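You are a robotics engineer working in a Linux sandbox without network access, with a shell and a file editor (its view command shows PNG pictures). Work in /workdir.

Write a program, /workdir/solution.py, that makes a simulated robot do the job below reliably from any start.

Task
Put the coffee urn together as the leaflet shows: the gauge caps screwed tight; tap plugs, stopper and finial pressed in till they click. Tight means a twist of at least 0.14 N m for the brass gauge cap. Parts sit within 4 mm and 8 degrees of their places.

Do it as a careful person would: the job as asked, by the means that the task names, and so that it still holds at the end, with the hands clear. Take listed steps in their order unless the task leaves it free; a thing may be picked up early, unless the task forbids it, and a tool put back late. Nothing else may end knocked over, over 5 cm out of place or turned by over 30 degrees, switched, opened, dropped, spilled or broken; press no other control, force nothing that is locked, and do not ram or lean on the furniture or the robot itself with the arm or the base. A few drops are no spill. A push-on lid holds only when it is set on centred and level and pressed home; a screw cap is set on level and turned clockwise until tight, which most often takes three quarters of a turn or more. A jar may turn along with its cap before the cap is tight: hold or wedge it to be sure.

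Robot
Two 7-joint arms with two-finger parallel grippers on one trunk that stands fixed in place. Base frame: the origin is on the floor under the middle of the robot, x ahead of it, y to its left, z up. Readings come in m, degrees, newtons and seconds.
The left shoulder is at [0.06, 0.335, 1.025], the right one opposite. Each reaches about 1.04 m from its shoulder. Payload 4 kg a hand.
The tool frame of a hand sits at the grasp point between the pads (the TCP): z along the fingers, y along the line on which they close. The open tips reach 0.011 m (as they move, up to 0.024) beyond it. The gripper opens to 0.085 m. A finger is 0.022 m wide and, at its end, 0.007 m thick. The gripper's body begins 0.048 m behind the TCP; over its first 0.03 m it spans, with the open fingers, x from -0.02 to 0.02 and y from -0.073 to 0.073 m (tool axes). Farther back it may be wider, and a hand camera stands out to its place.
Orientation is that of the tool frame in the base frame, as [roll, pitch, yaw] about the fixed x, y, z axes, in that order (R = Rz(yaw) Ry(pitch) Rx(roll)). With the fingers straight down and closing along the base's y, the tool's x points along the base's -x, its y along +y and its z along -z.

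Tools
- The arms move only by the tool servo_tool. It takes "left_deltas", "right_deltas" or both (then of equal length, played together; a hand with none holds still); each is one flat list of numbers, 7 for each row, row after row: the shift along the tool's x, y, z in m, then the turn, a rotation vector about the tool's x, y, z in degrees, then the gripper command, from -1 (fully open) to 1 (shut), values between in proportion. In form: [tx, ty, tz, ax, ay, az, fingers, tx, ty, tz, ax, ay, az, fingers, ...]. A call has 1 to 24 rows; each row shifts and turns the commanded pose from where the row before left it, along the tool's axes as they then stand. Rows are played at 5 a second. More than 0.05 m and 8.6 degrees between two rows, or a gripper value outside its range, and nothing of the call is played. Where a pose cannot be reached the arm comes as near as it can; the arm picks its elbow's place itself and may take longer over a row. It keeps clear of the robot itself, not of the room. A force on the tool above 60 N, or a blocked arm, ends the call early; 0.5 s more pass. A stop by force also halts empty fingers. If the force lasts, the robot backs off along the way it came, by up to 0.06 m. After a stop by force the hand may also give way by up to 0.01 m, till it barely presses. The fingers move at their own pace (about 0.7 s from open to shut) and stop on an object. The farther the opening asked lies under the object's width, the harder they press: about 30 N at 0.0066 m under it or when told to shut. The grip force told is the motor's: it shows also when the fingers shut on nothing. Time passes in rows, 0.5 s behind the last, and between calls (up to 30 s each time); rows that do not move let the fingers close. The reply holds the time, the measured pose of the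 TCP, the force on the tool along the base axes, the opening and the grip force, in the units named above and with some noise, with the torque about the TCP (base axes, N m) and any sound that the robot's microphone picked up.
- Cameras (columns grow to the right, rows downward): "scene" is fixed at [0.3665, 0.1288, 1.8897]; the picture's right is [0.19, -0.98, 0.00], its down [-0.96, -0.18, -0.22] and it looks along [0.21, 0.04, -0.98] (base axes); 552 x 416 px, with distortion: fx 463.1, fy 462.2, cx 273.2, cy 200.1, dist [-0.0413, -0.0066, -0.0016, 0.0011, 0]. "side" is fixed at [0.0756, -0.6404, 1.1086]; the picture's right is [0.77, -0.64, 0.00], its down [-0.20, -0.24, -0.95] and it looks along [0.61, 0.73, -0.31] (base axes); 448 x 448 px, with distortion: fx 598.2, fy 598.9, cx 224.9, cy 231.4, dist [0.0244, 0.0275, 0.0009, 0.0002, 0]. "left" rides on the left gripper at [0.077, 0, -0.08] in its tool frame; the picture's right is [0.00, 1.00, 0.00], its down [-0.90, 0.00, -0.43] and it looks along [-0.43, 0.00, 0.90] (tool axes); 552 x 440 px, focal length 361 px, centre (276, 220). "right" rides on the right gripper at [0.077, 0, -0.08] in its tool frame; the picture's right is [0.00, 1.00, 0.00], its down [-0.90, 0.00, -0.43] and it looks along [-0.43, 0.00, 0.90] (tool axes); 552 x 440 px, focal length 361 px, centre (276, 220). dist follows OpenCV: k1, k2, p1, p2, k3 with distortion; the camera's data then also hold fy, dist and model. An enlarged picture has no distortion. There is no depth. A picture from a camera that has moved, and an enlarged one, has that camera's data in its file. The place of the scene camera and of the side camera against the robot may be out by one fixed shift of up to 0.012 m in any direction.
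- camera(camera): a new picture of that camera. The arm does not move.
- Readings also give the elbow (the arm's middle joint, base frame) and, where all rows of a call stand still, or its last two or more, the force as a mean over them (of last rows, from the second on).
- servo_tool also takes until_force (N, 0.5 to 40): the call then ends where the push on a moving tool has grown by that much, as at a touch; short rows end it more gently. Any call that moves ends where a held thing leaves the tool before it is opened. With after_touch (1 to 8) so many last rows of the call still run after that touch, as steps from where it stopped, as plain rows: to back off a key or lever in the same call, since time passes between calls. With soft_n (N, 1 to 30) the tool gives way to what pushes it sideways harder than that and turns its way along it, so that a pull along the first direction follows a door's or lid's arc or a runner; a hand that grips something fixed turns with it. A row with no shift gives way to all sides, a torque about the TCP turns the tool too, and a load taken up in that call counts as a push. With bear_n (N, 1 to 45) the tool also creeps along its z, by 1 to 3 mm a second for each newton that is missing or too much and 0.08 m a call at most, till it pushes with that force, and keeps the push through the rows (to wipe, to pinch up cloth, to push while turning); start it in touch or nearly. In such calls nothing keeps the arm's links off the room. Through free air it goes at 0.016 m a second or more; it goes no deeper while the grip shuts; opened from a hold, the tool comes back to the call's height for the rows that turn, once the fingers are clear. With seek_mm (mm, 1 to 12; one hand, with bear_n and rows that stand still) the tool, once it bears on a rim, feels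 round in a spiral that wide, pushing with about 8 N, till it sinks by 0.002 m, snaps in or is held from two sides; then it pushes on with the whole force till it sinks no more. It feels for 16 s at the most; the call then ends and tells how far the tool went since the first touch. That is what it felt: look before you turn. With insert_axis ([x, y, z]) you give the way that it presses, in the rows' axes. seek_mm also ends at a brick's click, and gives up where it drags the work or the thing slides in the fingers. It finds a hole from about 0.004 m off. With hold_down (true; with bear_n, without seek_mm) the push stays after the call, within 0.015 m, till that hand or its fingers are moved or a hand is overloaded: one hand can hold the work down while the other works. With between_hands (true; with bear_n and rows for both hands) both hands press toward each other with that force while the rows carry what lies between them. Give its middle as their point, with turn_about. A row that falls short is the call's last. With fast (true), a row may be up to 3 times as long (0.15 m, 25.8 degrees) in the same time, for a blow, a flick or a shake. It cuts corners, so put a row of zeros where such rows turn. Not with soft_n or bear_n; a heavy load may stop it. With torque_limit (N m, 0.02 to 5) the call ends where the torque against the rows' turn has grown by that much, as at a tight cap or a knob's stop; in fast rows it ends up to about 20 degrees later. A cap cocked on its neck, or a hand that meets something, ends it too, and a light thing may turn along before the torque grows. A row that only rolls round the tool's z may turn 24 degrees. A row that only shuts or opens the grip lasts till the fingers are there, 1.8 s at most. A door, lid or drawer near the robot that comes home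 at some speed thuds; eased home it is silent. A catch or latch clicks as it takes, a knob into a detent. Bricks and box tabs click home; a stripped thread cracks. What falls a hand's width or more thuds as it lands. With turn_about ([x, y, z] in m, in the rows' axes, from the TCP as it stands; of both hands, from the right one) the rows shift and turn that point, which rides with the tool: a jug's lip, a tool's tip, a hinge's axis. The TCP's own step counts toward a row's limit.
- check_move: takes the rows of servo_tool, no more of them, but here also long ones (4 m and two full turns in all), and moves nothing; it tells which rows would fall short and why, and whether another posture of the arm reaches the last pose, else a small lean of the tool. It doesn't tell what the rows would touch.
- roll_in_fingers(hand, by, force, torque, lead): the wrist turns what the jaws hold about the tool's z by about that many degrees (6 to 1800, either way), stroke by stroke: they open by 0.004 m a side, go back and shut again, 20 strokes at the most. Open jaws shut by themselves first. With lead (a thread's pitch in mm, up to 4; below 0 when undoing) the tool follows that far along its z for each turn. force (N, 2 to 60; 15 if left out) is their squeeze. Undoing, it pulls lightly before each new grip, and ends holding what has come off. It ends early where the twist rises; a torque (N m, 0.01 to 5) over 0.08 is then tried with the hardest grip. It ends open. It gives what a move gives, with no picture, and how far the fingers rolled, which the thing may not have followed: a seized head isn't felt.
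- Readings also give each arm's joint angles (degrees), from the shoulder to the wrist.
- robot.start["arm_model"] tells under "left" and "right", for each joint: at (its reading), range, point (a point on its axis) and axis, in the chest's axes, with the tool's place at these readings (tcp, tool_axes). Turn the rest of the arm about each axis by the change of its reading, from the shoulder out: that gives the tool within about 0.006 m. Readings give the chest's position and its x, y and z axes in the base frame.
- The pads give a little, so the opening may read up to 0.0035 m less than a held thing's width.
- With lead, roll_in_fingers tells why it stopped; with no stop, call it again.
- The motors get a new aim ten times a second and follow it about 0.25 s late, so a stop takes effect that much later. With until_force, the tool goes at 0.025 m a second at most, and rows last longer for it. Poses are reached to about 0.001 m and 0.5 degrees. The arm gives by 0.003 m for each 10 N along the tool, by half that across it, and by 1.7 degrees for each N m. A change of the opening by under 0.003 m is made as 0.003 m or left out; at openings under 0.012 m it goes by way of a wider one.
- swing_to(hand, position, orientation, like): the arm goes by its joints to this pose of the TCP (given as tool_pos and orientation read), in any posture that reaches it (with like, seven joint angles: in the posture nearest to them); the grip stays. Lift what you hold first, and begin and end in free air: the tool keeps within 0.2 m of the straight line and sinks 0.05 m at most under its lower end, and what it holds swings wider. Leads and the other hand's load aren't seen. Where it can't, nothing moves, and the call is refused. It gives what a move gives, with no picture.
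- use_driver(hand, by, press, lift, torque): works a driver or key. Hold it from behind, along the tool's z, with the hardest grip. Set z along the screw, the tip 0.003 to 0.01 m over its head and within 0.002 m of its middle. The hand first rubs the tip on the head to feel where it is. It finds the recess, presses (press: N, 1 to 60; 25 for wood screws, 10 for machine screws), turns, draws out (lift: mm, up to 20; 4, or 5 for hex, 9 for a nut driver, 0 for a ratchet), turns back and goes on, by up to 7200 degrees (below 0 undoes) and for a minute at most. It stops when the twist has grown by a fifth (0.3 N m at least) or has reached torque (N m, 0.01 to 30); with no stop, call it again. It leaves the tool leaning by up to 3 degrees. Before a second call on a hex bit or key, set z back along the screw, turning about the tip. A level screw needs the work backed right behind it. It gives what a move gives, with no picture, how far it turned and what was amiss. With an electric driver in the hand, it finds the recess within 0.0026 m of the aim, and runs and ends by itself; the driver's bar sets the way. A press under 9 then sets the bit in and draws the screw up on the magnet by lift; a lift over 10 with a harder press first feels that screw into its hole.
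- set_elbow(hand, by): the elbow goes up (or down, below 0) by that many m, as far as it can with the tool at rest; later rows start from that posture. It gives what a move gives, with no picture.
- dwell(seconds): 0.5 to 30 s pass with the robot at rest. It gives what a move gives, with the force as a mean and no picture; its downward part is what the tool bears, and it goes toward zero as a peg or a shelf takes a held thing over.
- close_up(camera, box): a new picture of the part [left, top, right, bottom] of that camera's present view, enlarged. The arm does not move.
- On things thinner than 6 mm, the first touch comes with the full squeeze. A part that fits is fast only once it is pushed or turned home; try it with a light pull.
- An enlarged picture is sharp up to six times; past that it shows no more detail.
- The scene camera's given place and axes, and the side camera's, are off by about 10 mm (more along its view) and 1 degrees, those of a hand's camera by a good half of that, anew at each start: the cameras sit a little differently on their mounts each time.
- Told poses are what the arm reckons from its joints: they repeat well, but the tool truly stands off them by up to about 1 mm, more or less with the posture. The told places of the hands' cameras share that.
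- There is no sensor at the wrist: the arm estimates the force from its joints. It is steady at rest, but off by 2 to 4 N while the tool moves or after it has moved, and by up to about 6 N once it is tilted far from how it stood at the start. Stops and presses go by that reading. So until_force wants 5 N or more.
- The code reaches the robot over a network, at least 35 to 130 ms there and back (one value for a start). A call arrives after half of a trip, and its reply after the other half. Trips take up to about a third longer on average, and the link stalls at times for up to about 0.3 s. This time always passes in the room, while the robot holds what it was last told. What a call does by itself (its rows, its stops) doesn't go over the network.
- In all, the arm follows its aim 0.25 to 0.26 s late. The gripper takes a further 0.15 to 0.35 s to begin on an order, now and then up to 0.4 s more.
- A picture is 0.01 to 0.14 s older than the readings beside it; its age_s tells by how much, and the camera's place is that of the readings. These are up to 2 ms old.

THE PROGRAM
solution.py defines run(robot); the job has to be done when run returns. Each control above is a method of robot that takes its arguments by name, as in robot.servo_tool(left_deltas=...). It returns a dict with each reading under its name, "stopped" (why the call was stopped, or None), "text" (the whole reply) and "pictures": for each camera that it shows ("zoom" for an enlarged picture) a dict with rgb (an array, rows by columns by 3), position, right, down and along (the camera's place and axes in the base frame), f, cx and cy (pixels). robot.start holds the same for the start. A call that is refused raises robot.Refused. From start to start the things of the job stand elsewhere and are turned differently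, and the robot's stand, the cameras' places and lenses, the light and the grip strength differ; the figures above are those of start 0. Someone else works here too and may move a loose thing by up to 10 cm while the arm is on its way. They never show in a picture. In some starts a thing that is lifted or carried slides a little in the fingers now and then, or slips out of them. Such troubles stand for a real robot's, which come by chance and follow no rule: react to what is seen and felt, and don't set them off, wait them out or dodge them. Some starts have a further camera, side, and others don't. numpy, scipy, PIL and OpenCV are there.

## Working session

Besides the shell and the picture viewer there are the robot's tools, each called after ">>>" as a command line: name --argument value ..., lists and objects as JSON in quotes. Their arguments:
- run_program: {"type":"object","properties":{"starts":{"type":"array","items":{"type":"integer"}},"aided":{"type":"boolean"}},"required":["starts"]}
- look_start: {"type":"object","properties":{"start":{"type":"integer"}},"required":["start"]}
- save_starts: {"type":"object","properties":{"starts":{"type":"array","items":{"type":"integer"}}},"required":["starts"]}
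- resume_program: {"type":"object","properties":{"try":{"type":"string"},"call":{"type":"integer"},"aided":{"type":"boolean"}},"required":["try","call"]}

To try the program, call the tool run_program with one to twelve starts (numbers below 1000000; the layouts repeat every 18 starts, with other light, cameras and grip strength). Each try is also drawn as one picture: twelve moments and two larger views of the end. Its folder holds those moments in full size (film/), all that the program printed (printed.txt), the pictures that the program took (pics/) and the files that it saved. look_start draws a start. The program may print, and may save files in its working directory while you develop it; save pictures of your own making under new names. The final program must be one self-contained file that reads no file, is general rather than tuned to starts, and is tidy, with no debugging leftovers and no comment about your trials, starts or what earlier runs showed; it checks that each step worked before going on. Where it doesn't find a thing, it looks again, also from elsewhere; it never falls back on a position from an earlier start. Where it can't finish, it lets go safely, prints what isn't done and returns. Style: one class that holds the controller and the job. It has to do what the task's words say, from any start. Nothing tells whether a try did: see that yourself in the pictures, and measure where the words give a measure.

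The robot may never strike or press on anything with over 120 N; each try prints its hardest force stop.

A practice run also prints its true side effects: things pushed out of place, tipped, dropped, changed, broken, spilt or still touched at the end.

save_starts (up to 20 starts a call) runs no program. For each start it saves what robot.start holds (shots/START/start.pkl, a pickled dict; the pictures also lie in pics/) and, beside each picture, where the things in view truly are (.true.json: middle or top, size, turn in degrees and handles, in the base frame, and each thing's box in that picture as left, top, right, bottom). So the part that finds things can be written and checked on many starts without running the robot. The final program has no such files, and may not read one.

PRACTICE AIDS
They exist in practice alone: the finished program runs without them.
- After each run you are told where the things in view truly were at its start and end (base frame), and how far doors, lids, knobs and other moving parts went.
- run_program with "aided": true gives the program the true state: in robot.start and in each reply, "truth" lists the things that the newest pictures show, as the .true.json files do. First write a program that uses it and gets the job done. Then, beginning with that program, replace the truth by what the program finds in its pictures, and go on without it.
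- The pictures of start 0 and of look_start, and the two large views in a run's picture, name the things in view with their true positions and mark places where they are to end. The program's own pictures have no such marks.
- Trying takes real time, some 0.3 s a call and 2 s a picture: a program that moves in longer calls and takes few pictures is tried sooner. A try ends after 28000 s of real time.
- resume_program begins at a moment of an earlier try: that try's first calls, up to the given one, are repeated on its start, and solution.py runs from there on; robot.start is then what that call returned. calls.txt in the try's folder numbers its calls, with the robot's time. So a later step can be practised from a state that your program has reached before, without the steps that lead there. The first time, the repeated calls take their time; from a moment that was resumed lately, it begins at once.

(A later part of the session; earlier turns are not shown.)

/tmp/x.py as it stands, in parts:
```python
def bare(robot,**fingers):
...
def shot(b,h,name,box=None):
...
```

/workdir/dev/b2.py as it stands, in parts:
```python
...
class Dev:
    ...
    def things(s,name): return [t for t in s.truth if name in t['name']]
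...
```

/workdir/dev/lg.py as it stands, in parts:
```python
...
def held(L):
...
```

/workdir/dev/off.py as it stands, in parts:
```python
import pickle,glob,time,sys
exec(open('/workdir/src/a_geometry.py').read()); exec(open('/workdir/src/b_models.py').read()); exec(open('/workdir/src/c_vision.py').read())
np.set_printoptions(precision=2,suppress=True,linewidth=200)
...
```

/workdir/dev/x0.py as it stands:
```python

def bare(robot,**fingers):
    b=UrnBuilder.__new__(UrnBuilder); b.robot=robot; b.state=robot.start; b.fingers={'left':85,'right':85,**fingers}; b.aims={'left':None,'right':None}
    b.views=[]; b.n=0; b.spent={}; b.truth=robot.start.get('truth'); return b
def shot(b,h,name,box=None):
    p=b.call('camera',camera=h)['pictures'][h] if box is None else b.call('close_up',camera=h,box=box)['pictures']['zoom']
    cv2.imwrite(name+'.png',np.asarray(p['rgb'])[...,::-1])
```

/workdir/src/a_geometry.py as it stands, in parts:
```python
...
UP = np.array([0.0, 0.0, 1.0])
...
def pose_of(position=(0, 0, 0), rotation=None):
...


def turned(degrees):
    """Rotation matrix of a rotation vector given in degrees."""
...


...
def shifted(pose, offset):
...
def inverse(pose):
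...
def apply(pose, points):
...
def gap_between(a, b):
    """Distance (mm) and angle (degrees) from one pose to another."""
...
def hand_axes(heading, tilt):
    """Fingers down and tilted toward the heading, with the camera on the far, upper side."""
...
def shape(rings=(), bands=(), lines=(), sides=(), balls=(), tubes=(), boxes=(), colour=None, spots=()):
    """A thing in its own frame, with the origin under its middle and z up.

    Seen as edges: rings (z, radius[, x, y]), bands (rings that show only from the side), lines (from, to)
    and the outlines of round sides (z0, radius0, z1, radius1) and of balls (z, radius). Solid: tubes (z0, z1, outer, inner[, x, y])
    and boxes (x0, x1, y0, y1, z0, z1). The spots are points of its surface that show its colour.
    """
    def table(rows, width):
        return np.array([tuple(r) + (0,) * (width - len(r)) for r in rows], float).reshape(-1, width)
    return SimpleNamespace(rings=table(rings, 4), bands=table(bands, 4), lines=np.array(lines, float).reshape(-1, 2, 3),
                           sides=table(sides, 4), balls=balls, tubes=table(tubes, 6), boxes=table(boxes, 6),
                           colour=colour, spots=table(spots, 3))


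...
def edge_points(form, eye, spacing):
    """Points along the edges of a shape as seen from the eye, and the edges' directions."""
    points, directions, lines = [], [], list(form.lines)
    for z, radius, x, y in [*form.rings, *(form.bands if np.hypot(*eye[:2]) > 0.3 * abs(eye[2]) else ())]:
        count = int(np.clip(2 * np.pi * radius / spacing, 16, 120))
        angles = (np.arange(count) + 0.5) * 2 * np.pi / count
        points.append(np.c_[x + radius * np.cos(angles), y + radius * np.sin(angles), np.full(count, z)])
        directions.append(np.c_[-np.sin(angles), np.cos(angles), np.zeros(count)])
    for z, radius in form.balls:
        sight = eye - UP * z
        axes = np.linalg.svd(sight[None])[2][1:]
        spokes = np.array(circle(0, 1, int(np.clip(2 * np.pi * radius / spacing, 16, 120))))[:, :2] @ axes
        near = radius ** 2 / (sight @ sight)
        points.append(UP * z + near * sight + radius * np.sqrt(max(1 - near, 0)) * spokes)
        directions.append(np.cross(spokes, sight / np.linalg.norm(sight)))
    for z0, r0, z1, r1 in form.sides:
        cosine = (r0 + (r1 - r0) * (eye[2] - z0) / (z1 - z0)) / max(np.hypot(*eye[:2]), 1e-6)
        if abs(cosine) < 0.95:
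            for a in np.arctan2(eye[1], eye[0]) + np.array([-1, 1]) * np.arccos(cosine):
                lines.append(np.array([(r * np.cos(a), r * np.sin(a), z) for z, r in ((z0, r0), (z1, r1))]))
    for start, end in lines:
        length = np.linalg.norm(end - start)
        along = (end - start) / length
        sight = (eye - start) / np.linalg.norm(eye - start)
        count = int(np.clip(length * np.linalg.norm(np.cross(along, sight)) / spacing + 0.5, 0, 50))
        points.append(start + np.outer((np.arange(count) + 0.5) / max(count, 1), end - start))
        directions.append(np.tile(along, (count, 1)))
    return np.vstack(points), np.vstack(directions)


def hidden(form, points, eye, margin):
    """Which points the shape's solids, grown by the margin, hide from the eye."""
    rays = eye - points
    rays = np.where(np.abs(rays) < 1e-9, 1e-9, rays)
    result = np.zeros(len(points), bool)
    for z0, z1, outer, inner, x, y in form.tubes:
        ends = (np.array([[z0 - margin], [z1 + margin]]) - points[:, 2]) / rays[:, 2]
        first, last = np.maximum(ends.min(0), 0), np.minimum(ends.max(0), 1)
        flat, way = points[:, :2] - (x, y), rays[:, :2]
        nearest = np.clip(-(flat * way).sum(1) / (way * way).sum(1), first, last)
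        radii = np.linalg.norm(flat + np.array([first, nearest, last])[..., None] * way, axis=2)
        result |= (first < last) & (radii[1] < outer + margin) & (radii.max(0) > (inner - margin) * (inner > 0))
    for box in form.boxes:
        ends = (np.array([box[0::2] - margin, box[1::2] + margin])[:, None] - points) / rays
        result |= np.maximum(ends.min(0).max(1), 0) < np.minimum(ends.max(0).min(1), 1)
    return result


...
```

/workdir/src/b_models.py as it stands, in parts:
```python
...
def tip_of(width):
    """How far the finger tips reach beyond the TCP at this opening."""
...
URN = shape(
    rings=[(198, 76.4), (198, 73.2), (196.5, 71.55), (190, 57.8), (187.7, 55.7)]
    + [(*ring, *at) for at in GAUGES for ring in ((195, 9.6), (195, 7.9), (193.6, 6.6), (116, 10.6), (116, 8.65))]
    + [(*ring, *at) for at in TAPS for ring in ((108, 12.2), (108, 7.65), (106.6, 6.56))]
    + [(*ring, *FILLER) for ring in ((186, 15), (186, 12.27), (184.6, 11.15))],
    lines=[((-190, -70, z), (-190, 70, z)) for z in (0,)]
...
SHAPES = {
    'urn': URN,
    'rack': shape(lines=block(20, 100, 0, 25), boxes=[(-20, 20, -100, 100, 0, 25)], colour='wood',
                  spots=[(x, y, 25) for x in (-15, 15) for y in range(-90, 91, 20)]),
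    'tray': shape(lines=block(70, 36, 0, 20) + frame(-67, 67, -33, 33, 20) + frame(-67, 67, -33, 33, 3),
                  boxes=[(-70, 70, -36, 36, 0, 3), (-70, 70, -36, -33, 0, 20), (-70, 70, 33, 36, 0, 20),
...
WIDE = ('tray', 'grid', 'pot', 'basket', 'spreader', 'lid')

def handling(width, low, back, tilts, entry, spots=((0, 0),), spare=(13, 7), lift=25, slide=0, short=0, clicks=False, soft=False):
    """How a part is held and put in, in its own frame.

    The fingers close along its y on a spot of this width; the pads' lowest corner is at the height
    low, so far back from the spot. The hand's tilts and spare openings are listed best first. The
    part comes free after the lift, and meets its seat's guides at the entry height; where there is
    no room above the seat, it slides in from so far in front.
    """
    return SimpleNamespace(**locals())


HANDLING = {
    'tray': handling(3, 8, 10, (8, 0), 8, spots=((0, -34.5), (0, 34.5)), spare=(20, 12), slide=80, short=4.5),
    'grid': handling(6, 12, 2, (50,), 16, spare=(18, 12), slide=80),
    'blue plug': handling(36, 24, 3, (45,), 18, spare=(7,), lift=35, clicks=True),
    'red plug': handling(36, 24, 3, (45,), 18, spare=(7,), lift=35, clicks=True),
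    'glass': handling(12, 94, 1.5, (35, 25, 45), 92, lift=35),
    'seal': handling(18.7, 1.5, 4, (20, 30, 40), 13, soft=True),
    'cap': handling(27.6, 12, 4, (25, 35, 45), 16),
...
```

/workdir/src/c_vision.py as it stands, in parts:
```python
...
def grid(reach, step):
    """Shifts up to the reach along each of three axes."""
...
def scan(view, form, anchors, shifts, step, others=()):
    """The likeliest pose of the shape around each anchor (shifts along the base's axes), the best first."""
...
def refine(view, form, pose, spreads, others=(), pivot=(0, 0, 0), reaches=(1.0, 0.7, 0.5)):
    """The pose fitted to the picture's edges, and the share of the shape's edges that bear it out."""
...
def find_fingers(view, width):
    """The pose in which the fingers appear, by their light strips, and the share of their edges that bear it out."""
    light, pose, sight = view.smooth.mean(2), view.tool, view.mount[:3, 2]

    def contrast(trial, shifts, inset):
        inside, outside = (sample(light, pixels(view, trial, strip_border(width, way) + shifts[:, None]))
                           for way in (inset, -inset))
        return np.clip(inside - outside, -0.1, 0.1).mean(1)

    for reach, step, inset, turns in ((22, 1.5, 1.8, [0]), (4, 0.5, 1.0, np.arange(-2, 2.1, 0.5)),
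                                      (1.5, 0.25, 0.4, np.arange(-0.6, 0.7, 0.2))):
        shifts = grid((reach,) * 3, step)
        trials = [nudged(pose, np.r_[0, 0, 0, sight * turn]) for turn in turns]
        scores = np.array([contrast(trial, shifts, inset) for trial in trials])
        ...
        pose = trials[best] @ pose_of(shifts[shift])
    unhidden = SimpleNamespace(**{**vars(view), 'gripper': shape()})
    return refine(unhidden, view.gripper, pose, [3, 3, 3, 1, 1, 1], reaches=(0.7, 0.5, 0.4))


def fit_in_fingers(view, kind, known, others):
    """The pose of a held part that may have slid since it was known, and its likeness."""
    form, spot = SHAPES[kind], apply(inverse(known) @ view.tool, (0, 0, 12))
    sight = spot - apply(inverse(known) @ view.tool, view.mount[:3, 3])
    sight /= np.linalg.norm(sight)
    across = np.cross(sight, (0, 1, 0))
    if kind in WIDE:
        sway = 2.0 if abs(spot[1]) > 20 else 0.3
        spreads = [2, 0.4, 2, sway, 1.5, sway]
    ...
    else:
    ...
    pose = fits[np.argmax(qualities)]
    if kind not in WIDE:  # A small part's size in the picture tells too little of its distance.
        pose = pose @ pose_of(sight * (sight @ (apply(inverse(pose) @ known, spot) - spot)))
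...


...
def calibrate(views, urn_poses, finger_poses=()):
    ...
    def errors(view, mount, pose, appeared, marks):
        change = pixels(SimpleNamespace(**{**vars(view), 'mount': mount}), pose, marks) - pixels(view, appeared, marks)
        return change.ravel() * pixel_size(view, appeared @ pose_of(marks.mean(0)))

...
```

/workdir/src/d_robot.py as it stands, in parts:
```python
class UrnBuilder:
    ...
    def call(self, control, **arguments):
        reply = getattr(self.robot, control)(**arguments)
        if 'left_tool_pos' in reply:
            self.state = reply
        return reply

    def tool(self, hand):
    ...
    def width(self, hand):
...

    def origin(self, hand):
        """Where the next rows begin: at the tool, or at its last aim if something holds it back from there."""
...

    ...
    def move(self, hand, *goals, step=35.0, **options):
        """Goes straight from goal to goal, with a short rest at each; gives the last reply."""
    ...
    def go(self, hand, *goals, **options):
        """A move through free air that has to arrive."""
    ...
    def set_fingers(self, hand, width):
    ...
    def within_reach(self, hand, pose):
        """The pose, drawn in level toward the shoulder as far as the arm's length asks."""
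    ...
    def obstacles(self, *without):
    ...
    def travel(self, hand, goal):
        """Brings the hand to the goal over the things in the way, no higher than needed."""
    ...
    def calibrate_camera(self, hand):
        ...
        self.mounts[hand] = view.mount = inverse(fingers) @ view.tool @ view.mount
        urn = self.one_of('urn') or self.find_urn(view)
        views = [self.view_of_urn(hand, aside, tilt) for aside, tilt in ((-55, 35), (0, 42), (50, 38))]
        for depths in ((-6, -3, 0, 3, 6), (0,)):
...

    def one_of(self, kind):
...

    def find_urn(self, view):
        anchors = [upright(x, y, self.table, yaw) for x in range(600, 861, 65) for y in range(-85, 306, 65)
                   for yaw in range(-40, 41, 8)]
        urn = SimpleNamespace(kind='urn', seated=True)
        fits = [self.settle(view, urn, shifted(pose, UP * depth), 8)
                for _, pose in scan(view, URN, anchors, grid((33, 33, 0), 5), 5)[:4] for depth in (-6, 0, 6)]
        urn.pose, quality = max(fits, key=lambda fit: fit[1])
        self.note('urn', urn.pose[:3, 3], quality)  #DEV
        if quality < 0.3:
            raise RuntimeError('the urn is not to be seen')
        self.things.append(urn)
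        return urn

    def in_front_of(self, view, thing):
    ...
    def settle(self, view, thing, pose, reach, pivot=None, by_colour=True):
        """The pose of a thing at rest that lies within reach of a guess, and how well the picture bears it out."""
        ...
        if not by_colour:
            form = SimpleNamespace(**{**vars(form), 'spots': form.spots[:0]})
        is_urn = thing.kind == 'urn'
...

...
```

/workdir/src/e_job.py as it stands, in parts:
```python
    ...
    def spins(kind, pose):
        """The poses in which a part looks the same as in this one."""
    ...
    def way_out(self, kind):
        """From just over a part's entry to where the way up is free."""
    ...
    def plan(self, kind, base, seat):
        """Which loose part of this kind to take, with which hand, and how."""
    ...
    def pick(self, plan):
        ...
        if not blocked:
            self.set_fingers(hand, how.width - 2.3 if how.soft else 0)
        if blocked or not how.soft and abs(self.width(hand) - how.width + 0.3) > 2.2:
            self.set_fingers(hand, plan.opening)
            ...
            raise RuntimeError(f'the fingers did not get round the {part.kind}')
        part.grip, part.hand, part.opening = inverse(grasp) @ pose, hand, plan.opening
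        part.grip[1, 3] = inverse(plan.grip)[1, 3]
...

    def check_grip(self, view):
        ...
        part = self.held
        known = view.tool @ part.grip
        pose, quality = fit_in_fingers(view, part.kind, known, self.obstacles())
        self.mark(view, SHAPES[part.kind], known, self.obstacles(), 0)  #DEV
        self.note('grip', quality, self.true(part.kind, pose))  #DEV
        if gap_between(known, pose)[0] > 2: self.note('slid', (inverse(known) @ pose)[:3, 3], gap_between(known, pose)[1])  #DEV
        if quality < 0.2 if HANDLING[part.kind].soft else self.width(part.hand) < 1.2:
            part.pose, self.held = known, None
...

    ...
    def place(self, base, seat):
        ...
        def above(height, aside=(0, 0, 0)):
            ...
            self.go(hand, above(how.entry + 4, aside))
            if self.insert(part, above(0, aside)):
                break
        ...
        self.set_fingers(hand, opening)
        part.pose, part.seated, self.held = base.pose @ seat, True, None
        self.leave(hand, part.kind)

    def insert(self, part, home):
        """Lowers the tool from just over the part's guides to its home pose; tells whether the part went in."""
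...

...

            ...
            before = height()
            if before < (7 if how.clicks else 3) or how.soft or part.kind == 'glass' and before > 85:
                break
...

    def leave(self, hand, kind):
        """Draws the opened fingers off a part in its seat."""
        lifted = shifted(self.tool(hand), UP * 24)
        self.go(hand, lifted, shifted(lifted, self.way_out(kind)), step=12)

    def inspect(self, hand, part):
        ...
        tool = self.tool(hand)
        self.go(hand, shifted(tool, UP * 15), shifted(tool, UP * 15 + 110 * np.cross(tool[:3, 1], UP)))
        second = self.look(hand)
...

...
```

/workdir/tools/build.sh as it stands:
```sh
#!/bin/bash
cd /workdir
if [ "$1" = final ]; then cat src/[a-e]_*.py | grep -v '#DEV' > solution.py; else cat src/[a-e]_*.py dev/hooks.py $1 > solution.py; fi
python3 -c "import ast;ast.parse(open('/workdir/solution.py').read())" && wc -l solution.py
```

```bash
cd /workdir && cat > dev/x2.py <<'EOF'
def run(robot):
    b=bare(robot,right=31.7); h='right'; b.trace=lambda *a:None
    axes=hand_axes(40,22); fw=turned(UP*40)@(1,0,0)
    G=lambda x,y,z,back=2:pose_of(np.array([x,y,z+1])-back*fw-axes@(-11,0,tip_of(18.7)),axes)
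    def seal(near):
        b.call('camera',camera=h); t=min([t for t in b.truth if 'seal' in t['name']],key=lambda t:np.linalg.norm(np.array(t['centre'])*1000-near)); return np.array(t['centre'])*1000,min(t['tilt'],180-t['tilt']),t['size']
    c=np.array([531.,-36,724]); g=np.array([623,149.7,919]); g0=g+(0.7,-1,0); box=[207,290,345,400]
    b.move(h,G(531,-36,1000),G(531,-36,760)); print(seal(c)); c=seal(c)[0]
    b.move(h,G(*c[:2],720),step=10,until_force=8); shot(b,h,'s0',box); b.set_fingers(h,13); shot(b,h,'s1',box); print(seal(c),b.width(h),b.state['right_gripper_force'])
    b.move(h,G(*c[:2],745),step=12); shot(b,h,'s2',box); print(seal(c),b.width(h),b.state['right_gripper_force'])
    p=g0
    b.move(h,G(*c[:2],960),G(*p[:2],960),G(*p[:2],951)); shot(b,h,'s3',box);shot(b,h,'s3w'); print(seal(g),b.width(h),b.state['right_gripper_force'])
    b.move(h,G(*p[:2],934)); shot(b,h,'s4',box); print(seal(g))
    b.move(h,G(*p[:2],928.5)); shot(b,h,'s5',box); print(seal(g))
    b.set_fingers(h,16.5); shot(b,h,'s6',box); print(seal(g),b.width(h),b.state['right_gripper_force'])
    b.move(h,G(*p[:2],915.5),step=1.5); shot(b,h,'s7',box); print(seal(g),b.width(h),b.state['right_gripper_force'])
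    b.set_fingers(h,26); shot(b,h,'s8',box); print(seal(g),b.width(h),b.state['right_gripper_force'])
EOF
cat dev/x0.py dev/x2.py >/tmp/x.py; tools/build.sh /tmp/x.py; cat tools/mont.py tools/a.sh tools/o.sh tools/s.py
```

```text
1336 solution.py
#!/usr/bin/env python3
import sys
from PIL import Image, ImageDraw
# mont.py out cols scale files...
out,cols,sc=sys.argv[1],int(sys.argv[2]),float(sys.argv[3])
fs=sys.argv[4:]
ims=[Image.open(f).convert('RGB') for f in fs]
ims=[i.resize((int(i.width*sc),int(i.height*sc)),Image.LANCZOS) for i in ims]
w=max(i.width for i in ims);h=max(i.height for i in ims)
rows=(len(ims)+cols-1)//cols
M=Image.new('RGB',(w*cols,h*rows))
for k,i in enumerate(ims):
    d=ImageDraw.Draw(i); d.text((2,2),'/'.join(fs[k].split('/')[-3:]).replace('/pics','').replace('.png',''),fill=(255,255,0))
    M.paste(i,((k%cols)*w,(k//cols)*h))
M.save(out)
#!/bin/bash
# a.sh run-number : only the lines with anomalies
cd /workdir; python3 tools/s.py $(ls runs | grep "^$1") | grep 'start\|!!\|<\|SEEK\|thud' | cut -c1-${W:-330}
#!/bin/bash
# o.sh run-suffix: the run's log without the joint angles
R=$(ls -d /workdir/runs/*$1 | tail -1); grep -v '^  File\|^    ' $R/out.txt | sed 's/ j=\[[^]]*\]//; s/ g=0\.[0-9]//; s/ w=85\..//; s/-0\.0\b/0/g; s/\b0\.0\b/0/g; s/.stopped in row [0-9]* ([a-z]* hand): the force on the tool changed[^"]*"/STOP/' | awk '/^   pic /{printf "%s", " p"$2; next} {printf "\n%s", $0} END{print ""}' | cut -c1-${W:-220}
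#!/usr/bin/env python3
"""s.py run-suffix... : one line for each part"""
import sys,glob,re
def short(v): return re.sub(r'-?0\.0\b','0',v)
for suf in sys.argv[1:]:
    R=sorted(glob.glob(f'/workdir/runs/*{suf}'))[-1]; out=[R.split('/')[-1]]; pic=0
    for l in open(R+'/out.txt'):
        l=l.rstrip(); w=l.split()
        if not w: continue
        te=re.search(r'true-est (\[[^]]*\]) tilt (\d+)',l)
        def err(lim=2.2):
            if not te: return ''
            v=[float(x) for x in te.group(1)[1:-1].split()]
            return (short(te.group(1)) if max(map(abs,v))>lim else '')+(f't{te.group(2)}' if int(te.group(2))>1 else '')
        if l.startswith('   pic '): pic=int(w[1])
        elif w[0]=='pick': out.append(f"p{pic+1} {' '.join(w[1:-5])} {w[-5][0]} c{float(w[-4]):.0f} T{180-float(w[-1]):.0f}")
        elif w[0]=='before': out[-1]+=' b'+re.search(r'\] (\S+)',l).group(1)+err()
        elif w[0]=='grip': out[-1]+=' g'+l.split('|')[0].split(None,1)[1].strip()+err()
        elif w[0]=='base': out[-1]+=' B'+w[-1]
        elif w[0]=='height': out[-1]+=f' h{float(w[1]):.1f}'+err()
        elif w[0] in('seated','tight'): out[-1]+=' S'+short(re.search(r'(\[.*?)( \||$)',l).group(1))+err()
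        elif w[0]=='cap': out[-1]+=' cap'+w[-1]
        elif w[0] in('gone','check','moved','slid','!'): out[-1]+=' <'+' '.join(w)[:90]+'>'
        elif l.startswith('#'):
            if 'bear' in l: out[-1]+=' SEEK'
            for m in re.findall(r'heard: (\w+)',l): out[-1]+=' *'+m
            for m in re.findall(r'fingers rolled: (-?[\d.]+)',l): out[-1]+=' r'+m
            m=re.search(r'stopped in row \d+ \(\w+ hand\): ([^;"\']*)',l)
            if m and not re.match('the force on the tool changed|it sank',m.group(1)): out[-1]+=f' <{w[0]} {m.group(1)[:60]}>'
        elif not l.startswith((' ','spent','Traceback')): out[-1]+=' !! '+l[:110]
    print('\n'.join(out))
```

>>> resume_program --try "035_start12" --call 212 --aided true

```text
start 12: the program ran to its end; ended at 339 s after 30 calls; force stops 0; side effects: none; picture: runs/044_start12/film.png
truly, at the start (base frame, m): inner coffee pot middle [0.775, 0.284, 0.78], turned -91.0 degrees; brass filter basket middle [0.77, 0.466, 0.75], turned -93.0 degrees; water spreader middle [0.615, 0.43, 0.733], turned -79.0 degrees; domed urn lid middle [0.794, -0.211, 0.765], turned -80.0 degrees; urn drip tray middle [0.553, 0.291, 0.73], turned -90.0 degrees; black drip grid middle [0.64, 0.283, 0.734], turned -88.0 degrees; gauge glass middle [0.647, -0.065, 0.777], turned -89.0 degrees; orange gauge seal middle [0.531, -0.036, 0.724], turned -80.0 degrees; gauge glass middle [0.648, -0.112, 0.777], turned -89.0 degrees; orange gauge seal middle [0.561, -0.089, 0.724], turned -88.0 degrees; brass finial middle [0.732, -0.036, 0.738], turned -79.0 degrees; brass gauge cap middle [0.581, -0.136, 0.734], turned -104.0 degrees; blue tap plug middle [0.649, -0.162, 0.748], turned -89.0 degrees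; brass gauge cap middle [0.586, -0.196, 0.734], turned -111.0 degrees; red tap plug middle [0.651, -0.218, 0.748], turned -89.0 degrees; black filler stopper middle [0.54, -0.319, 0.734], turned -127.0 degrees
truly, at the end (base frame, m): inner coffee pot middle [0.775, 0.284, 0.78], turned -91.0 degrees; brass filter basket middle [0.77, 0.466, 0.75], turned -93.0 degrees; water spreader middle [0.615, 0.43, 0.733], turned -79.0 degrees; domed urn lid middle [0.794, -0.211, 0.765], turned -80.0 degrees; urn drip tray middle [0.565, 0.11, 0.734], turned -90.0 degrees; black drip grid middle [0.565, 0.109, 0.742], turned -90.0 degrees; gauge glass middle [0.623, 0.07, 0.875], turned -90.0 degrees; orange gauge seal middle [0.623, 0.15, 0.919], turned -91.0 degrees; gauge glass middle [0.623, 0.15, 0.875], turned -60.0 degrees; orange gauge seal middle [0.561, -0.089, 0.724], turned -88.0 degrees; brass gauge cap middle [0.581, -0.136, 0.734], turned -104.0 degrees; blue tap plug middle [0.567, 0.15, 0.831], turned -89.0 degrees; brass gauge cap middle [0.586, -0.196, 0.734], turned -111.0 degrees; red tap plug middle [0.567, 0.07, 0.831], turned -90.0 degrees; black filler stopper middle [0.54, -0.319, 0.734], turned -127.0 degrees; steel coffee urn middle [0.662, 0.093, 0.819], turned -90.0 degrees
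(array([531., -36., 724.]), 0, [0.019, 0.019, 0.009])
(array([531., -35., 725.]), 1, [0.019, 0.019, 0.009]) 14.0 3.9
(array([530., -36., 748.]), 1, [0.019, 0.019, 0.009]) 14.0 4.4
(array([621., 150., 956.]), 1, [0.019, 0.019, 0.009]) 14.0 4.2
(array([624., 149., 938.]), 1, [0.019, 0.019, 0.009])
(array([623., 150., 932.]), 0, [0.019, 0.019, 0.009])
(array([623., 150., 930.]), 3, [0.019, 0.019, 0.009]) 17.2 0.5
(array([623., 150., 923.]), 2, [0.019, 0.019, 0.009]) 18.5 5.6
(array([623., 150., 919.]), 0, [0.019, 0.019, 0.009]) 26.4 0.0
```

```bash
cd /workdir && R=runs/044_start12; python3 tools/mont.py v/a.png 3 0.9 $R/s0.png $R/s1.png $R/s2.png $R/s3.png $R/s4.png $R/s5.png $R/s6.png $R/s7.png $R/s3w.png
```

```text
(no output)
```

View /workdir/v/a.png

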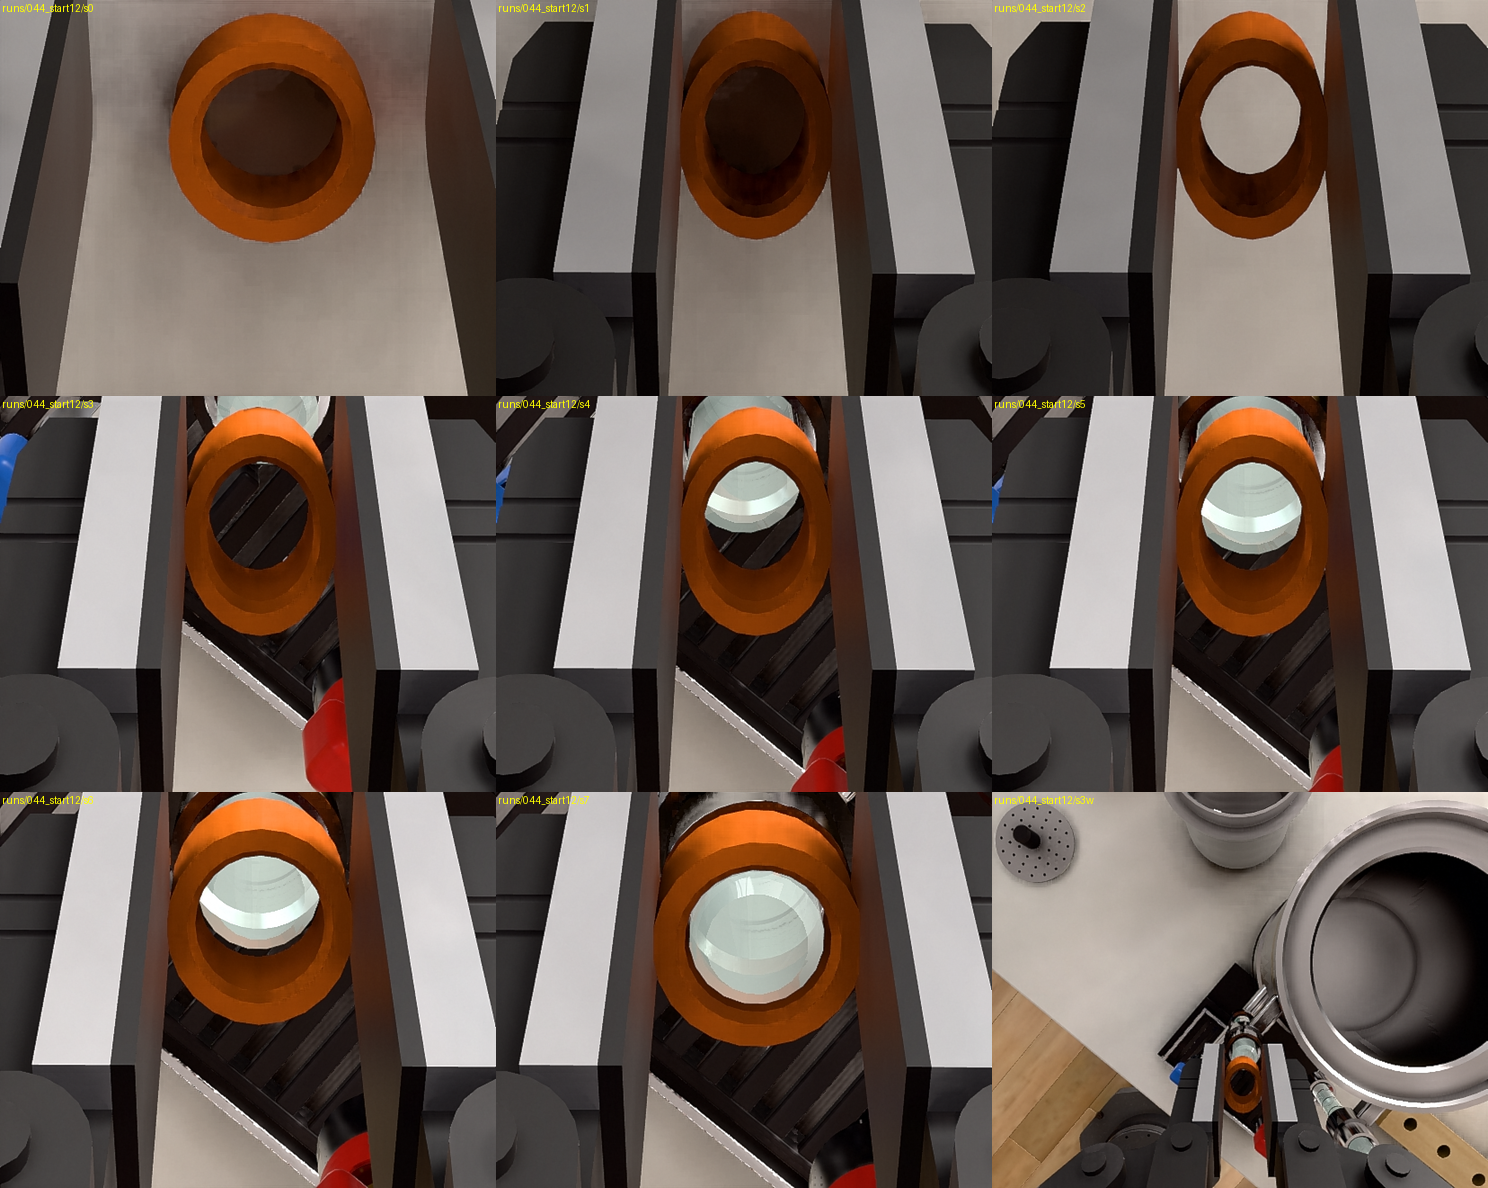

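```bash
cd /workdir && cp -r src /tmp/src_ctx5 && python3 - <<'EOF'
import re
def sub(path, old, new, count=1):
    s=open(path).read(); assert s.count(old)>=1, (path, old); assert count!=1 or s.count(old)==1, (path,old,s.count(old)); open(path,'w').write(s.replace(old,new))
A,B,C,D,E=['src/'+n for n in ('a_geometry.py','b_models.py','c_vision.py','d_robot.py','e_job.py')]
sub(A,"colour=colour, spots=table(spots, 3))\n","colour=colour, spots=table(spots, 3), stretch=np.ones(3))\n\n\n"
'''def altered(record, **changes):
    return SimpleNamespace(**{**vars(record), **changes})


def squeezed(form, share):
    """A soft shape with only this share of its width along y."""
    return altered(form, stretch=np.array([1, share, 1]), spots=form.spots * (1, share, 1))
''')
sub(A,"    points, directions, lines = [], [], list(form.lines)\n","    points, directions, lines, eye = [], [], list(form.lines), eye / form.stretch\n")
sub(A,"return np.vstack(points), np.vstack(directions)","return np.vstack(points) * form.stretch, np.vstack(directions) * form.stretch")
sub(A,"    rays = eye - points\n","    rays, points = (eye - points) / form.stretch, points / form.stretch\n")
sub(B,"short=0, clicks=False, soft=False):","short=0,\n             clicks=False, squeeze=0):")
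sub(B,"handling(18.7, 1.5, 4, (20, 30, 40), 13, soft=True)","handling(18.7, 1, 2, (22, 30, 40), 13, squeeze=12.5)")
sub(C,"unhidden = SimpleNamespace(**{**vars(view), 'gripper': shape()})\n    return refine(unhidden,","return refine(altered(view, gripper=shape()),")
sub(C,"SimpleNamespace(**{**vars(view), 'mount': mount})","altered(view, mount=mount)")
sub(C,"def fit_in_fingers(view, kind, known, others):","def fit_in_fingers(view, form, known, others, wide):")
sub(C,"    form, spot = SHAPES[kind], apply(inverse(known) @ view.tool, (0, 0, 12))\n","    spot = apply(inverse(known) @ view.tool, (0, 0, 12))\n")
sub(C,"    if kind in WIDE:\n","    if wide:\n")
sub(C,"    if kind not in WIDE:","    if not wide:")
sub(D,"SimpleNamespace(**{**vars(form), 'spots': form.spots[:0]})","altered(form, spots=form.spots[:0])")
sub(D,"        reply = getattr(self.robot, control)(**arguments)\n",'''        try:
            reply = getattr(self.robot, control)(**arguments)
        except self.robot.Refused as refusal:
            raise RuntimeError(f'{control} was refused: {refusal}') from refusal
''')
sub(D,"    def origin(self, hand):",'''    def grips_something(self, hand):
        """Whether the fingers bear on a thing that keeps them from the opening asked."""
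        if self.fingers[hand] == 0:
            return self.width(hand) > 1.2
        return self.state[f'{hand}_gripper_force'] > 1.2 and self.width(hand) > self.fingers[hand]

    def origin(self, hand):''')
sub(D,"urn = self.one_of('urn') or self.find_urn(view)\n","""if self.one_of('urn') is None:
            self.things.append(SimpleNamespace(kind='urn', seated=True, pose=self.find_urn(view)))
        urn = self.one_of('urn')
""")
sub(D,'''    def find_urn(self, view):
''','''    def find_urn(self, view):
        """The urn's pose, wherever it stands in the view."""
        view = altered(view)
''')
sub(D,'''        urn = SimpleNamespace(kind='urn', seated=True)
        fits = [self.settle(view, urn, shifted(pose, UP * depth), 8)
                for _, pose in scan(view, URN, anchors, grid((33, 33, 0), 5), 5)[:4] for depth in (-6, 0, 6)]
        urn.pose, quality = max(fits, key=lambda fit: fit[1])
        self.note('urn', urn.pose[:3, 3], quality)  #DEV
        if quality < 0.3:
            raise RuntimeError('the urn is not to be seen')
        self.things.append(urn)
        return urn
''','''        urn = self.one_of('urn') or SimpleNamespace(kind='urn')
        fits = [self.settle(view, urn, shifted(pose, UP * depth), 8)
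                for _, pose in scan(view, URN, anchors, grid((33, 33, 0), 5), 5)[:4] for depth in (-6, 0, 6)]
        pose, quality = max(fits, key=lambda fit: fit[1])
        self.note('urn', pose[:3, 3], quality)  #DEV
        if quality < 0.3:
            raise RuntimeError('the urn is not to be seen')
        return pose
''')
sub(D,"        view = altered(view)\n","")
# job
sub(E,'''            self.set_fingers(hand, how.width - 2.3 if how.soft else 0)
        if blocked or not how.soft and abs(self.width(hand) - how.width + 0.3) > 2.2:''','''            self.set_fingers(hand, how.squeeze)
        if blocked or not self.grips_something(hand) or not how.squeeze and abs(self.width(hand) - how.width + 0.3) > 2.2:''')
sub(E,'''        known = view.tool @ part.grip
        pose, quality = fit_in_fingers(view, part.kind, known, self.obstacles())
''','''        form, how, known = SHAPES[part.kind], HANDLING[part.kind], view.tool @ part.grip
        if how.squeeze:
            form = squeezed(form, self.width(part.hand) / how.width)
        pose, quality = fit_in_fingers(view, form, known, self.obstacles(), part.kind in WIDE)
''')
sub(E,"        if quality < 0.2 if HANDLING[part.kind].soft else self.width(part.hand) < 1.2:","        if not self.grips_something(part.hand) and (quality < 0.3 or not how.squeeze):")
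sub(E,"            if self.insert(part, above(0, aside)):","            if (self.slip_on if how.squeeze else self.insert)(part, above(0, aside)):")
sub(E," or how.soft or part.kind"," or part.kind")
sub(E,'''        part.pose, part.seated, self.held = base.pose @ seat, True, None
        self.leave(hand, part.kind)
''','''        if how.squeeze and self.sticks(part, above(0)):
            self.put_back()
            raise RuntimeError('the seal got stuck on the end of the glass')
        part.pose, part.seated, self.held = base.pose @ seat, True, None
        self.leave(hand, part.kind)

    def slip_on(self, seal, home):
        """Lets the squeezed seal round out on the end of the glass and slides it down from there."""
        how = HANDLING[seal.kind]
        self.move(seal.hand, shifted(home, UP * (how.entry + 0.5)), step=2)
        self.set_fingers(seal.hand, how.width - 2.2)
        self.move(seal.hand, shifted(home, UP * 0.5), step=1.5)
        self.note('height', 0.0, self.true(seal.kind, self.tool(seal.hand) @ seal.grip))  #DEV
        return True

    def sticks(self, seal, home):
        """Feels whether a seal that was let go has stayed above its seat; if so, draws it off the glass."""
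        hand, how = seal.hand, HANDLING[seal.kind]
        opening = self.fingers[hand]
        self.move(hand, shifted(home, UP * 10), step=4)
        self.set_fingers(hand, 14.5)
        stuck = self.grips_something(hand)
        self.note('!' if stuck else 'free', self.width(hand), self.true(seal.kind, home @ seal.grip))  #DEV
        self.set_fingers(hand, opening)
        if stuck:
            self.move(hand, shifted(home, UP * 5.5), step=4, until_force=8)
            self.set_fingers(hand, 15.5)
            self.move(hand, shifted(home, UP * (how.entry + 4)), step=5)
            self.set_fingers(hand, how.squeeze - 0.5)
            self.move(hand, shifted(home, UP * (how.entry + 20)), step=10)
        return stuck

    def put_back(self):
        """Sets the held part down where it was taken from."""
        part, hand = self.held, self.held.hand
        down = min((pose @ inverse(part.grip) for pose in self.spins(part.kind, part.pose)),
                   key=lambda pose: gap_between(pose, part.grasp)[1])
        self.travel(hand, shifted(down, UP * (HANDLING[part.kind].lift + 15)))
        self.move(hand, shifted(down, UP * 10), shifted(down, UP * 0.5), step=10, until_force=7)
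        self.set_fingers(hand, part.opening)
        self.held = None
        self.move(hand, shifted(self.tool(hand), UP * 40), step=12)
''')
sub(E,"part.grip, part.hand, part.opening = inverse(grasp) @ pose, hand, plan.opening","part.grip, part.grasp, part.hand, part.opening = inverse(grasp) @ pose, grasp, hand, plan.opening")
sub(E,"        self.go(hand, lifted, shifted(lifted, self.way_out(kind)), step=12)","        self.move(hand, lifted, self.within_reach(hand, shifted(lifted, self.way_out(kind))), step=12)")
sub(E,"        self.go(hand, shifted(tool, UP * 15), shifted(tool, UP * 15 + 110","        self.move(hand, shifted(tool, UP * 15), shifted(tool, UP * 15 + 110")
EOF
tools/build.sh
```

```text
1374 solution.py
```

>>> run_program --starts '[10,11,13,14,15]' --aided true

```text
start 10: the program ran to its end; ended at 839 s after 507 calls; force stops 0; side effects: none; picture: runs/045_start10/film.png
truly, at the start (base frame, m): inner coffee pot middle [0.772, 0.288, 0.78], turned -89.0 degrees; brass filter basket middle [0.717, 0.455, 0.75], turned -104.0 degrees; water spreader middle [0.571, 0.436, 0.733], turned -111.0 degrees; domed urn lid middle [0.875, -0.152, 0.765], turned -76.0 degrees; urn drip tray middle [0.549, 0.293, 0.73], turned -90.0 degrees; black drip grid middle [0.645, 0.294, 0.734], turned -84.0 degrees; gauge glass middle [0.611, -0.095, 0.777], turned -77.0 degrees; orange gauge seal middle [0.567, -0.032, 0.724], turned -79.0 degrees; gauge glass middle [0.621, -0.141, 0.777], turned -77.0 degrees; orange gauge seal middle [0.635, -0.031, 0.724], turned -83.0 degrees; brass finial middle [0.705, -0.051, 0.738], turned -66.0 degrees; brass gauge cap middle [0.515, -0.166, 0.734], turned -85.0 degrees; blue tap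 plug middle [0.632, -0.19, 0.748], turned -77.0 degrees; brass gauge cap middle [0.521, -0.234, 0.734], turned -92.0 degrees; red tap plug middle [0.644, -0.244, 0.748], turned -77.0 degrees; black filler stopper middle [0.673, -0.309, 0.734], turned -116.0 degrees
truly, at the end (base frame, m): inner coffee pot middle [0.716, 0.109, 0.87], turned -106.0 degrees; brass filter basket middle [0.716, 0.11, 0.915], turned -135.0 degrees; water spreader middle [0.715, 0.11, 0.936], turned -141.0 degrees; domed urn lid middle [0.717, 0.11, 0.955], turned -61.0 degrees; urn drip tray middle [0.565, 0.111, 0.734], turned -90.0 degrees; black drip grid middle [0.565, 0.112, 0.742], turned -90.0 degrees; gauge glass middle [0.623, 0.149, 0.875], turned -60.0 degrees; orange gauge seal middle [0.623, 0.15, 0.919], turned -85.0 degrees; gauge glass middle [0.623, 0.07, 0.875], turned -59.0 degrees; orange gauge seal middle [0.623, 0.07, 0.919], turned -76.0 degrees; brass finial middle [0.717, 0.11, 1.009], turned -67.0 degrees; brass gauge cap middle [0.623, 0.15, 0.92], turned -69.0 degrees; blue tap plug middle [0.567, 0.15, 0.831], turned -93.0 degrees; brass gauge cap middle [0.623, 0.07, 0.92], turned -47.0 degrees; red tap plug middle [0.567, 0.07, 0.831], turned -90.0 degrees; black filler stopper middle [0.717, 0.011, 0.908], turned -35.0 degrees
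spent {'servo_tool': (280, 272), 'swing_to': (14, 20), 'check_move': (63, 18), 'camera': (124, 60), 'close_up': (22, 15), 'roll_in_fingers': (4, 149)} 625 cpu 73

start 11: the program ran to its end; ended at 953 s after 553 calls; force stops 0; side effects: none; picture: runs/045_start11/film.png
truly, at the start (base frame, m): inner coffee pot middle [0.774, 0.278, 0.78], turned -87.0 degrees; brass filter basket middle [0.699, 0.459, 0.75], turned -83.0 degrees; water spreader middle [0.566, 0.482, 0.733], turned -101.0 degrees; domed urn lid middle [0.831, -0.251, 0.765], turned -114.0 degrees; urn drip tray middle [0.544, 0.32, 0.73], turned -79.0 degrees; black drip grid middle [0.651, 0.293, 0.734], turned -90.0 degrees; gauge glass middle [0.648, -0.155, 0.777], turned -94.0 degrees; orange gauge seal middle [0.553, -0.051, 0.724], turned -108.0 degrees; gauge glass middle [0.644, -0.202, 0.777], turned -94.0 degrees; orange gauge seal middle [0.553, -0.098, 0.724], turned -72.0 degrees; brass finial middle [0.738, -0.122, 0.738], turned -57.0 degrees; brass gauge cap middle [0.645, -0.064, 0.734], turned -103.0 degrees; blue tap plug middle [0.641, -0.252, 0.748], turned -94.0 degrees; brass gauge cap middle [0.563, -0.153, 0.734], turned -120.0 degrees; red tap plug middle [0.636, -0.307, 0.748], turned -94.0 degrees; black filler stopper middle [0.537, -0.267, 0.734], turned -51.0 degrees
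truly, at the end (base frame, m): inner coffee pot middle [0.717, 0.11, 0.87], turned -103.0 degrees; brass filter basket middle [0.718, 0.109, 0.915], turned -99.0 degrees; water spreader middle [0.718, 0.109, 0.936], turned -131.0 degrees; domed urn lid middle [0.717, 0.11, 0.955], turned -83.0 degrees; urn drip tray middle [0.566, 0.108, 0.734], turned -90.0 degrees; black drip grid middle [0.566, 0.108, 0.742], turned -90.0 degrees; gauge glass middle [0.623, 0.07, 0.875], turned -75.0 degrees; orange gauge seal middle [0.623, 0.149, 0.919], turned -92.0 degrees; gauge glass middle [0.623, 0.149, 0.875], turned -64.0 degrees; orange gauge seal middle [0.623, 0.069, 0.919], turned -45.0 degrees; brass finial middle [0.717, 0.11, 1.009], turned -44.0 degrees; brass gauge cap middle [0.623, 0.07, 0.92], turned -90.0 degrees; blue tap plug middle [0.567, 0.15, 0.831], turned -90.0 degrees; brass gauge cap middle [0.623, 0.15, 0.92], turned -105.0 degrees; red tap plug middle [0.567, 0.07, 0.831], turned -91.0 degrees; black filler stopper middle [0.717, 0.011, 0.908], turned 55.0 degrees
seal: the seal got stuck on the end of the glass
cap: the right hand did not get where it should: stopped in row 5 (right hand): the held thing left the tool; the commanded pose is now the measured one
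cap: the cap has slipped out of the fingers
spent {'servo_tool': (314, 342), 'swing_to': (14, 20), 'check_move': (69, 23), 'camera': (132, 67), 'close_up': (19, 11), 'dwell': (1, 1), 'roll_in_fingers': (4, 152)} 716 cpu 76

start 13: the program ran to its end; ended at 882 s after 526 calls; force stops 0; side effects: none; picture: runs/045_start13/film.png
truly, at the start (base frame, m): inner coffee pot middle [0.766, 0.303, 0.78], turned -89.0 degrees; brass filter basket middle [0.713, 0.493, 0.75], turned -87.0 degrees; water spreader middle [0.566, 0.493, 0.733], turned -77.0 degrees; domed urn lid middle [0.87, -0.114, 0.765], turned -90.0 degrees; urn drip tray middle [0.534, 0.325, 0.73], turned -94.0 degrees; black drip grid middle [0.63, 0.299, 0.734], turned -90.0 degrees; gauge glass middle [0.631, -0.081, 0.777], turned -96.0 degrees; orange gauge seal middle [0.541, -0.054, 0.724], turned -121.0 degrees; gauge glass middle [0.626, -0.128, 0.777], turned -96.0 degrees; orange gauge seal middle [0.56, -0.109, 0.724], turned -115.0 degrees; brass finial middle [0.707, -0.106, 0.738], turned -84.0 degrees; brass gauge cap middle [0.547, -0.16, 0.734], turned -81.0 degrees; blue tap plug middle [0.621, -0.177, 0.748], turned -96.0 degrees; brass gauge cap middle [0.521, -0.221, 0.734], turned -103.0 degrees; red tap plug middle [0.615, -0.233, 0.748], turned -96.0 degrees; black filler stopper middle [0.556, -0.326, 0.734], turned -73.0 degrees
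truly, at the end (base frame, m): inner coffee pot middle [0.718, 0.11, 0.87], turned -106.0 degrees; brass filter basket middle [0.718, 0.109, 0.915], turned -120.0 degrees; water spreader middle [0.717, 0.109, 0.936], turned -108.0 degrees; domed urn lid middle [0.717, 0.11, 0.955], turned -75.0 degrees; urn drip tray middle [0.566, 0.109, 0.734], turned 90.0 degrees; black drip grid middle [0.567, 0.108, 0.742], turned -90.0 degrees; gauge glass middle [0.622, 0.15, 0.875], turned -91.0 degrees; orange gauge seal middle [0.623, 0.15, 0.919], turned -151.0 degrees; gauge glass middle [0.623, 0.069, 0.875], turned -90.0 degrees; orange gauge seal middle [0.622, 0.069, 0.919], turned -105.0 degrees; brass finial middle [0.717, 0.11, 1.009], turned -74.0 degrees; brass gauge cap middle [0.623, 0.15, 0.92], turned -51.0 degrees; blue tap plug middle [0.567, 0.15, 0.831], turned -90.0 degrees; brass gauge cap middle [0.623, 0.07, 0.92], turned -104.0 degrees; red tap plug middle [0.567, 0.07, 0.831], turned -90.0 degrees; black filler stopper middle [0.717, 0.011, 0.908], turned -43.0 degrees
seal: the right hand did not get where it should: stopped in row 3 (right hand): the held thing left the tool; the commanded pose is now the measured one
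seal: the seal has slipped out of the fingers
basket: the left hand did not get where it should: stopped in row 9 (left hand): the held thing left the tool; the commanded pose is now the measured one
basket: the basket has slipped out of the fingers
spent {'servo_tool': (292, 297), 'swing_to': (12, 17), 'check_move': (68, 22), 'camera': (131, 67), 'close_up': (19, 12), 'roll_in_fingers': (4, 150)} 674 cpu 79

start 14: the program ran to its end; ended at 921 s after 559 calls; force stops 0; side effects: none; picture: runs/045_start14/film.png
truly, at the start (base frame, m): inner coffee pot middle [0.762, 0.295, 0.78], turned -90.0 degrees; brass filter basket middle [0.752, 0.499, 0.75], turned -68.0 degrees; water spreader middle [0.549, 0.443, 0.733], turned -76.0 degrees; domed urn lid middle [0.891, -0.103, 0.765], turned -94.0 degrees; urn drip tray middle [0.542, 0.287, 0.73], turned -83.0 degrees; black drip grid middle [0.637, 0.289, 0.734], turned -90.0 degrees; gauge glass middle [0.643, -0.128, 0.777], turned -89.0 degrees; orange gauge seal middle [0.527, -0.039, 0.724], turned -84.0 degrees; gauge glass middle [0.644, -0.175, 0.777], turned -89.0 degrees; orange gauge seal middle [0.621, -0.056, 0.724], turned -87.0 degrees; brass finial middle [0.722, -0.106, 0.738], turned -95.0 degrees; brass gauge cap middle [0.587, -0.164, 0.734], turned -102.0 degrees; blue tap plug middle [0.644, -0.225, 0.748], turned -89.0 degrees; brass gauge cap middle [0.563, -0.223, 0.734], turned -106.0 degrees; red tap plug middle [0.645, -0.281, 0.748], turned -89.0 degrees; black filler stopper middle [0.525, -0.293, 0.734], turned -124.0 degrees
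truly, at the end (base frame, m): inner coffee pot middle [0.717, 0.111, 0.87], turned -106.0 degrees; brass filter basket middle [0.717, 0.11, 0.915], turned -99.0 degrees; water spreader middle [0.717, 0.11, 0.936], turned -106.0 degrees; domed urn lid middle [0.717, 0.109, 0.955], turned -75.0 degrees; urn drip tray middle [0.566, 0.109, 0.734], turned -90.0 degrees; black drip grid middle [0.567, 0.11, 0.742], turned -90.0 degrees; gauge glass middle [0.623, 0.07, 0.875], turned -75.0 degrees; orange gauge seal middle [0.623, 0.15, 0.919], turned -75.0 degrees; gauge glass middle [0.623, 0.15, 0.875], turned -60.0 degrees; orange gauge seal middle [0.623, 0.07, 0.919], turned -68.0 degrees; brass finial middle [0.717, 0.109, 1.009], turned -78.0 degrees; brass gauge cap middle [0.623, 0.07, 0.92], turned -87.0 degrees; blue tap plug middle [0.567, 0.15, 0.831], turned -91.0 degrees; brass gauge cap middle [0.623, 0.15, 0.92], turned -77.0 degrees; red tap plug middle [0.567, 0.07, 0.831], turned -91.0 degrees; black filler stopper middle [0.717, 0.011, 0.908], turned -3.0 degrees
seal: the seal got stuck on the end of the glass
seal: the fingers did not get round the seal
seal: the fingers did not get round the seal
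spent {'servo_tool': (320, 315), 'swing_to': (12, 17), 'check_move': (70, 21), 'camera': (132, 66), 'close_up': (21, 12), 'roll_in_fingers': (4, 148)} 689 cpu 80

start 15: the program ran to its end; ended at 333 s after 244 calls; force stops 0; side effects: none; picture: runs/045_start15/film.png
truly, at the start (base frame, m): inner coffee pot middle [0.762, 0.296, 0.78], turned -89.0 degrees; brass filter basket middle [0.718, 0.487, 0.75], turned -88.0 degrees; water spreader middle [0.587, 0.495, 0.733], turned -108.0 degrees; domed urn lid middle [0.851, -0.157, 0.765], turned -94.0 degrees; urn drip tray middle [0.534, 0.289, 0.73], turned -89.0 degrees; black drip grid middle [0.631, 0.282, 0.734], turned -95.0 degrees; gauge glass middle [0.652, -0.136, 0.777], turned -91.0 degrees; orange gauge seal middle [0.559, -0.052, 0.724], turned -97.0 degrees; gauge glass middle [0.652, -0.183, 0.777], turned -91.0 degrees; orange gauge seal middle [0.508, -0.052, 0.724], turned -81.0 degrees; brass finial middle [0.726, -0.089, 0.738], turned -55.0 degrees; brass gauge cap middle [0.608, -0.061, 0.734], turned -73.0 degrees; blue tap plug middle [0.651, -0.233, 0.748], turned -91.0 degrees; brass gauge cap middle [0.589, -0.175, 0.734], turned -110.0 degrees; red tap plug middle [0.65, -0.289, 0.748], turned -91.0 degrees; black filler stopper middle [0.521, -0.273, 0.734], turned -113.0 degrees
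truly, at the end (base frame, m): inner coffee pot middle [0.762, 0.296, 0.78], turned -89.0 degrees; brass filter basket middle [0.718, 0.487, 0.75], turned -88.0 degrees; water spreader middle [0.587, 0.495, 0.733], turned -108.0 degrees; domed urn lid middle [0.851, -0.157, 0.765], turned -94.0 degrees; urn drip tray middle [0.565, 0.111, 0.734], turned -90.0 degrees; black drip grid middle [0.566, 0.112, 0.742], turned -90.0 degrees; gauge glass middle [0.624, 0.15, 0.875], turned -60.0 degrees; orange gauge seal middle [0.559, -0.052, 0.724], turned -97.0 degrees; gauge glass middle [0.652, -0.183, 0.777], turned -91.0 degrees; orange gauge seal middle [0.508, -0.052, 0.724], turned -81.0 degrees; brass finial middle [0.726, -0.089, 0.738], turned -55.0 degrees; brass gauge cap middle [0.608, -0.061, 0.734], turned -73.0 degrees; blue tap plug middle [0.567, 0.15, 0.831], turned -90.0 degrees; brass gauge cap middle [0.589, -0.175, 0.734], turned -110.0 degrees; red tap plug middle [0.567, 0.07, 0.831], turned -86.0 degrees; black filler stopper middle [0.521, -0.273, 0.734], turned -113.0 degrees
glass: the glass is no longer where it was
glass: the glass is no longer where it was
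glass: the glass is no longer where it was
glass: the glass is no longer where it was
glass: the glass is no longer where it was
glass: the glass is no longer where it was
Traceback (most recent call last):
RuntimeError: the glass is no longer where it was
spent {'servo_tool': (108, 114), 'swing_to': (6, 12), 'check_move': (45, 12), 'camera': (62, 34), 'close_up': (23, 14)} 268 cpu 54
```

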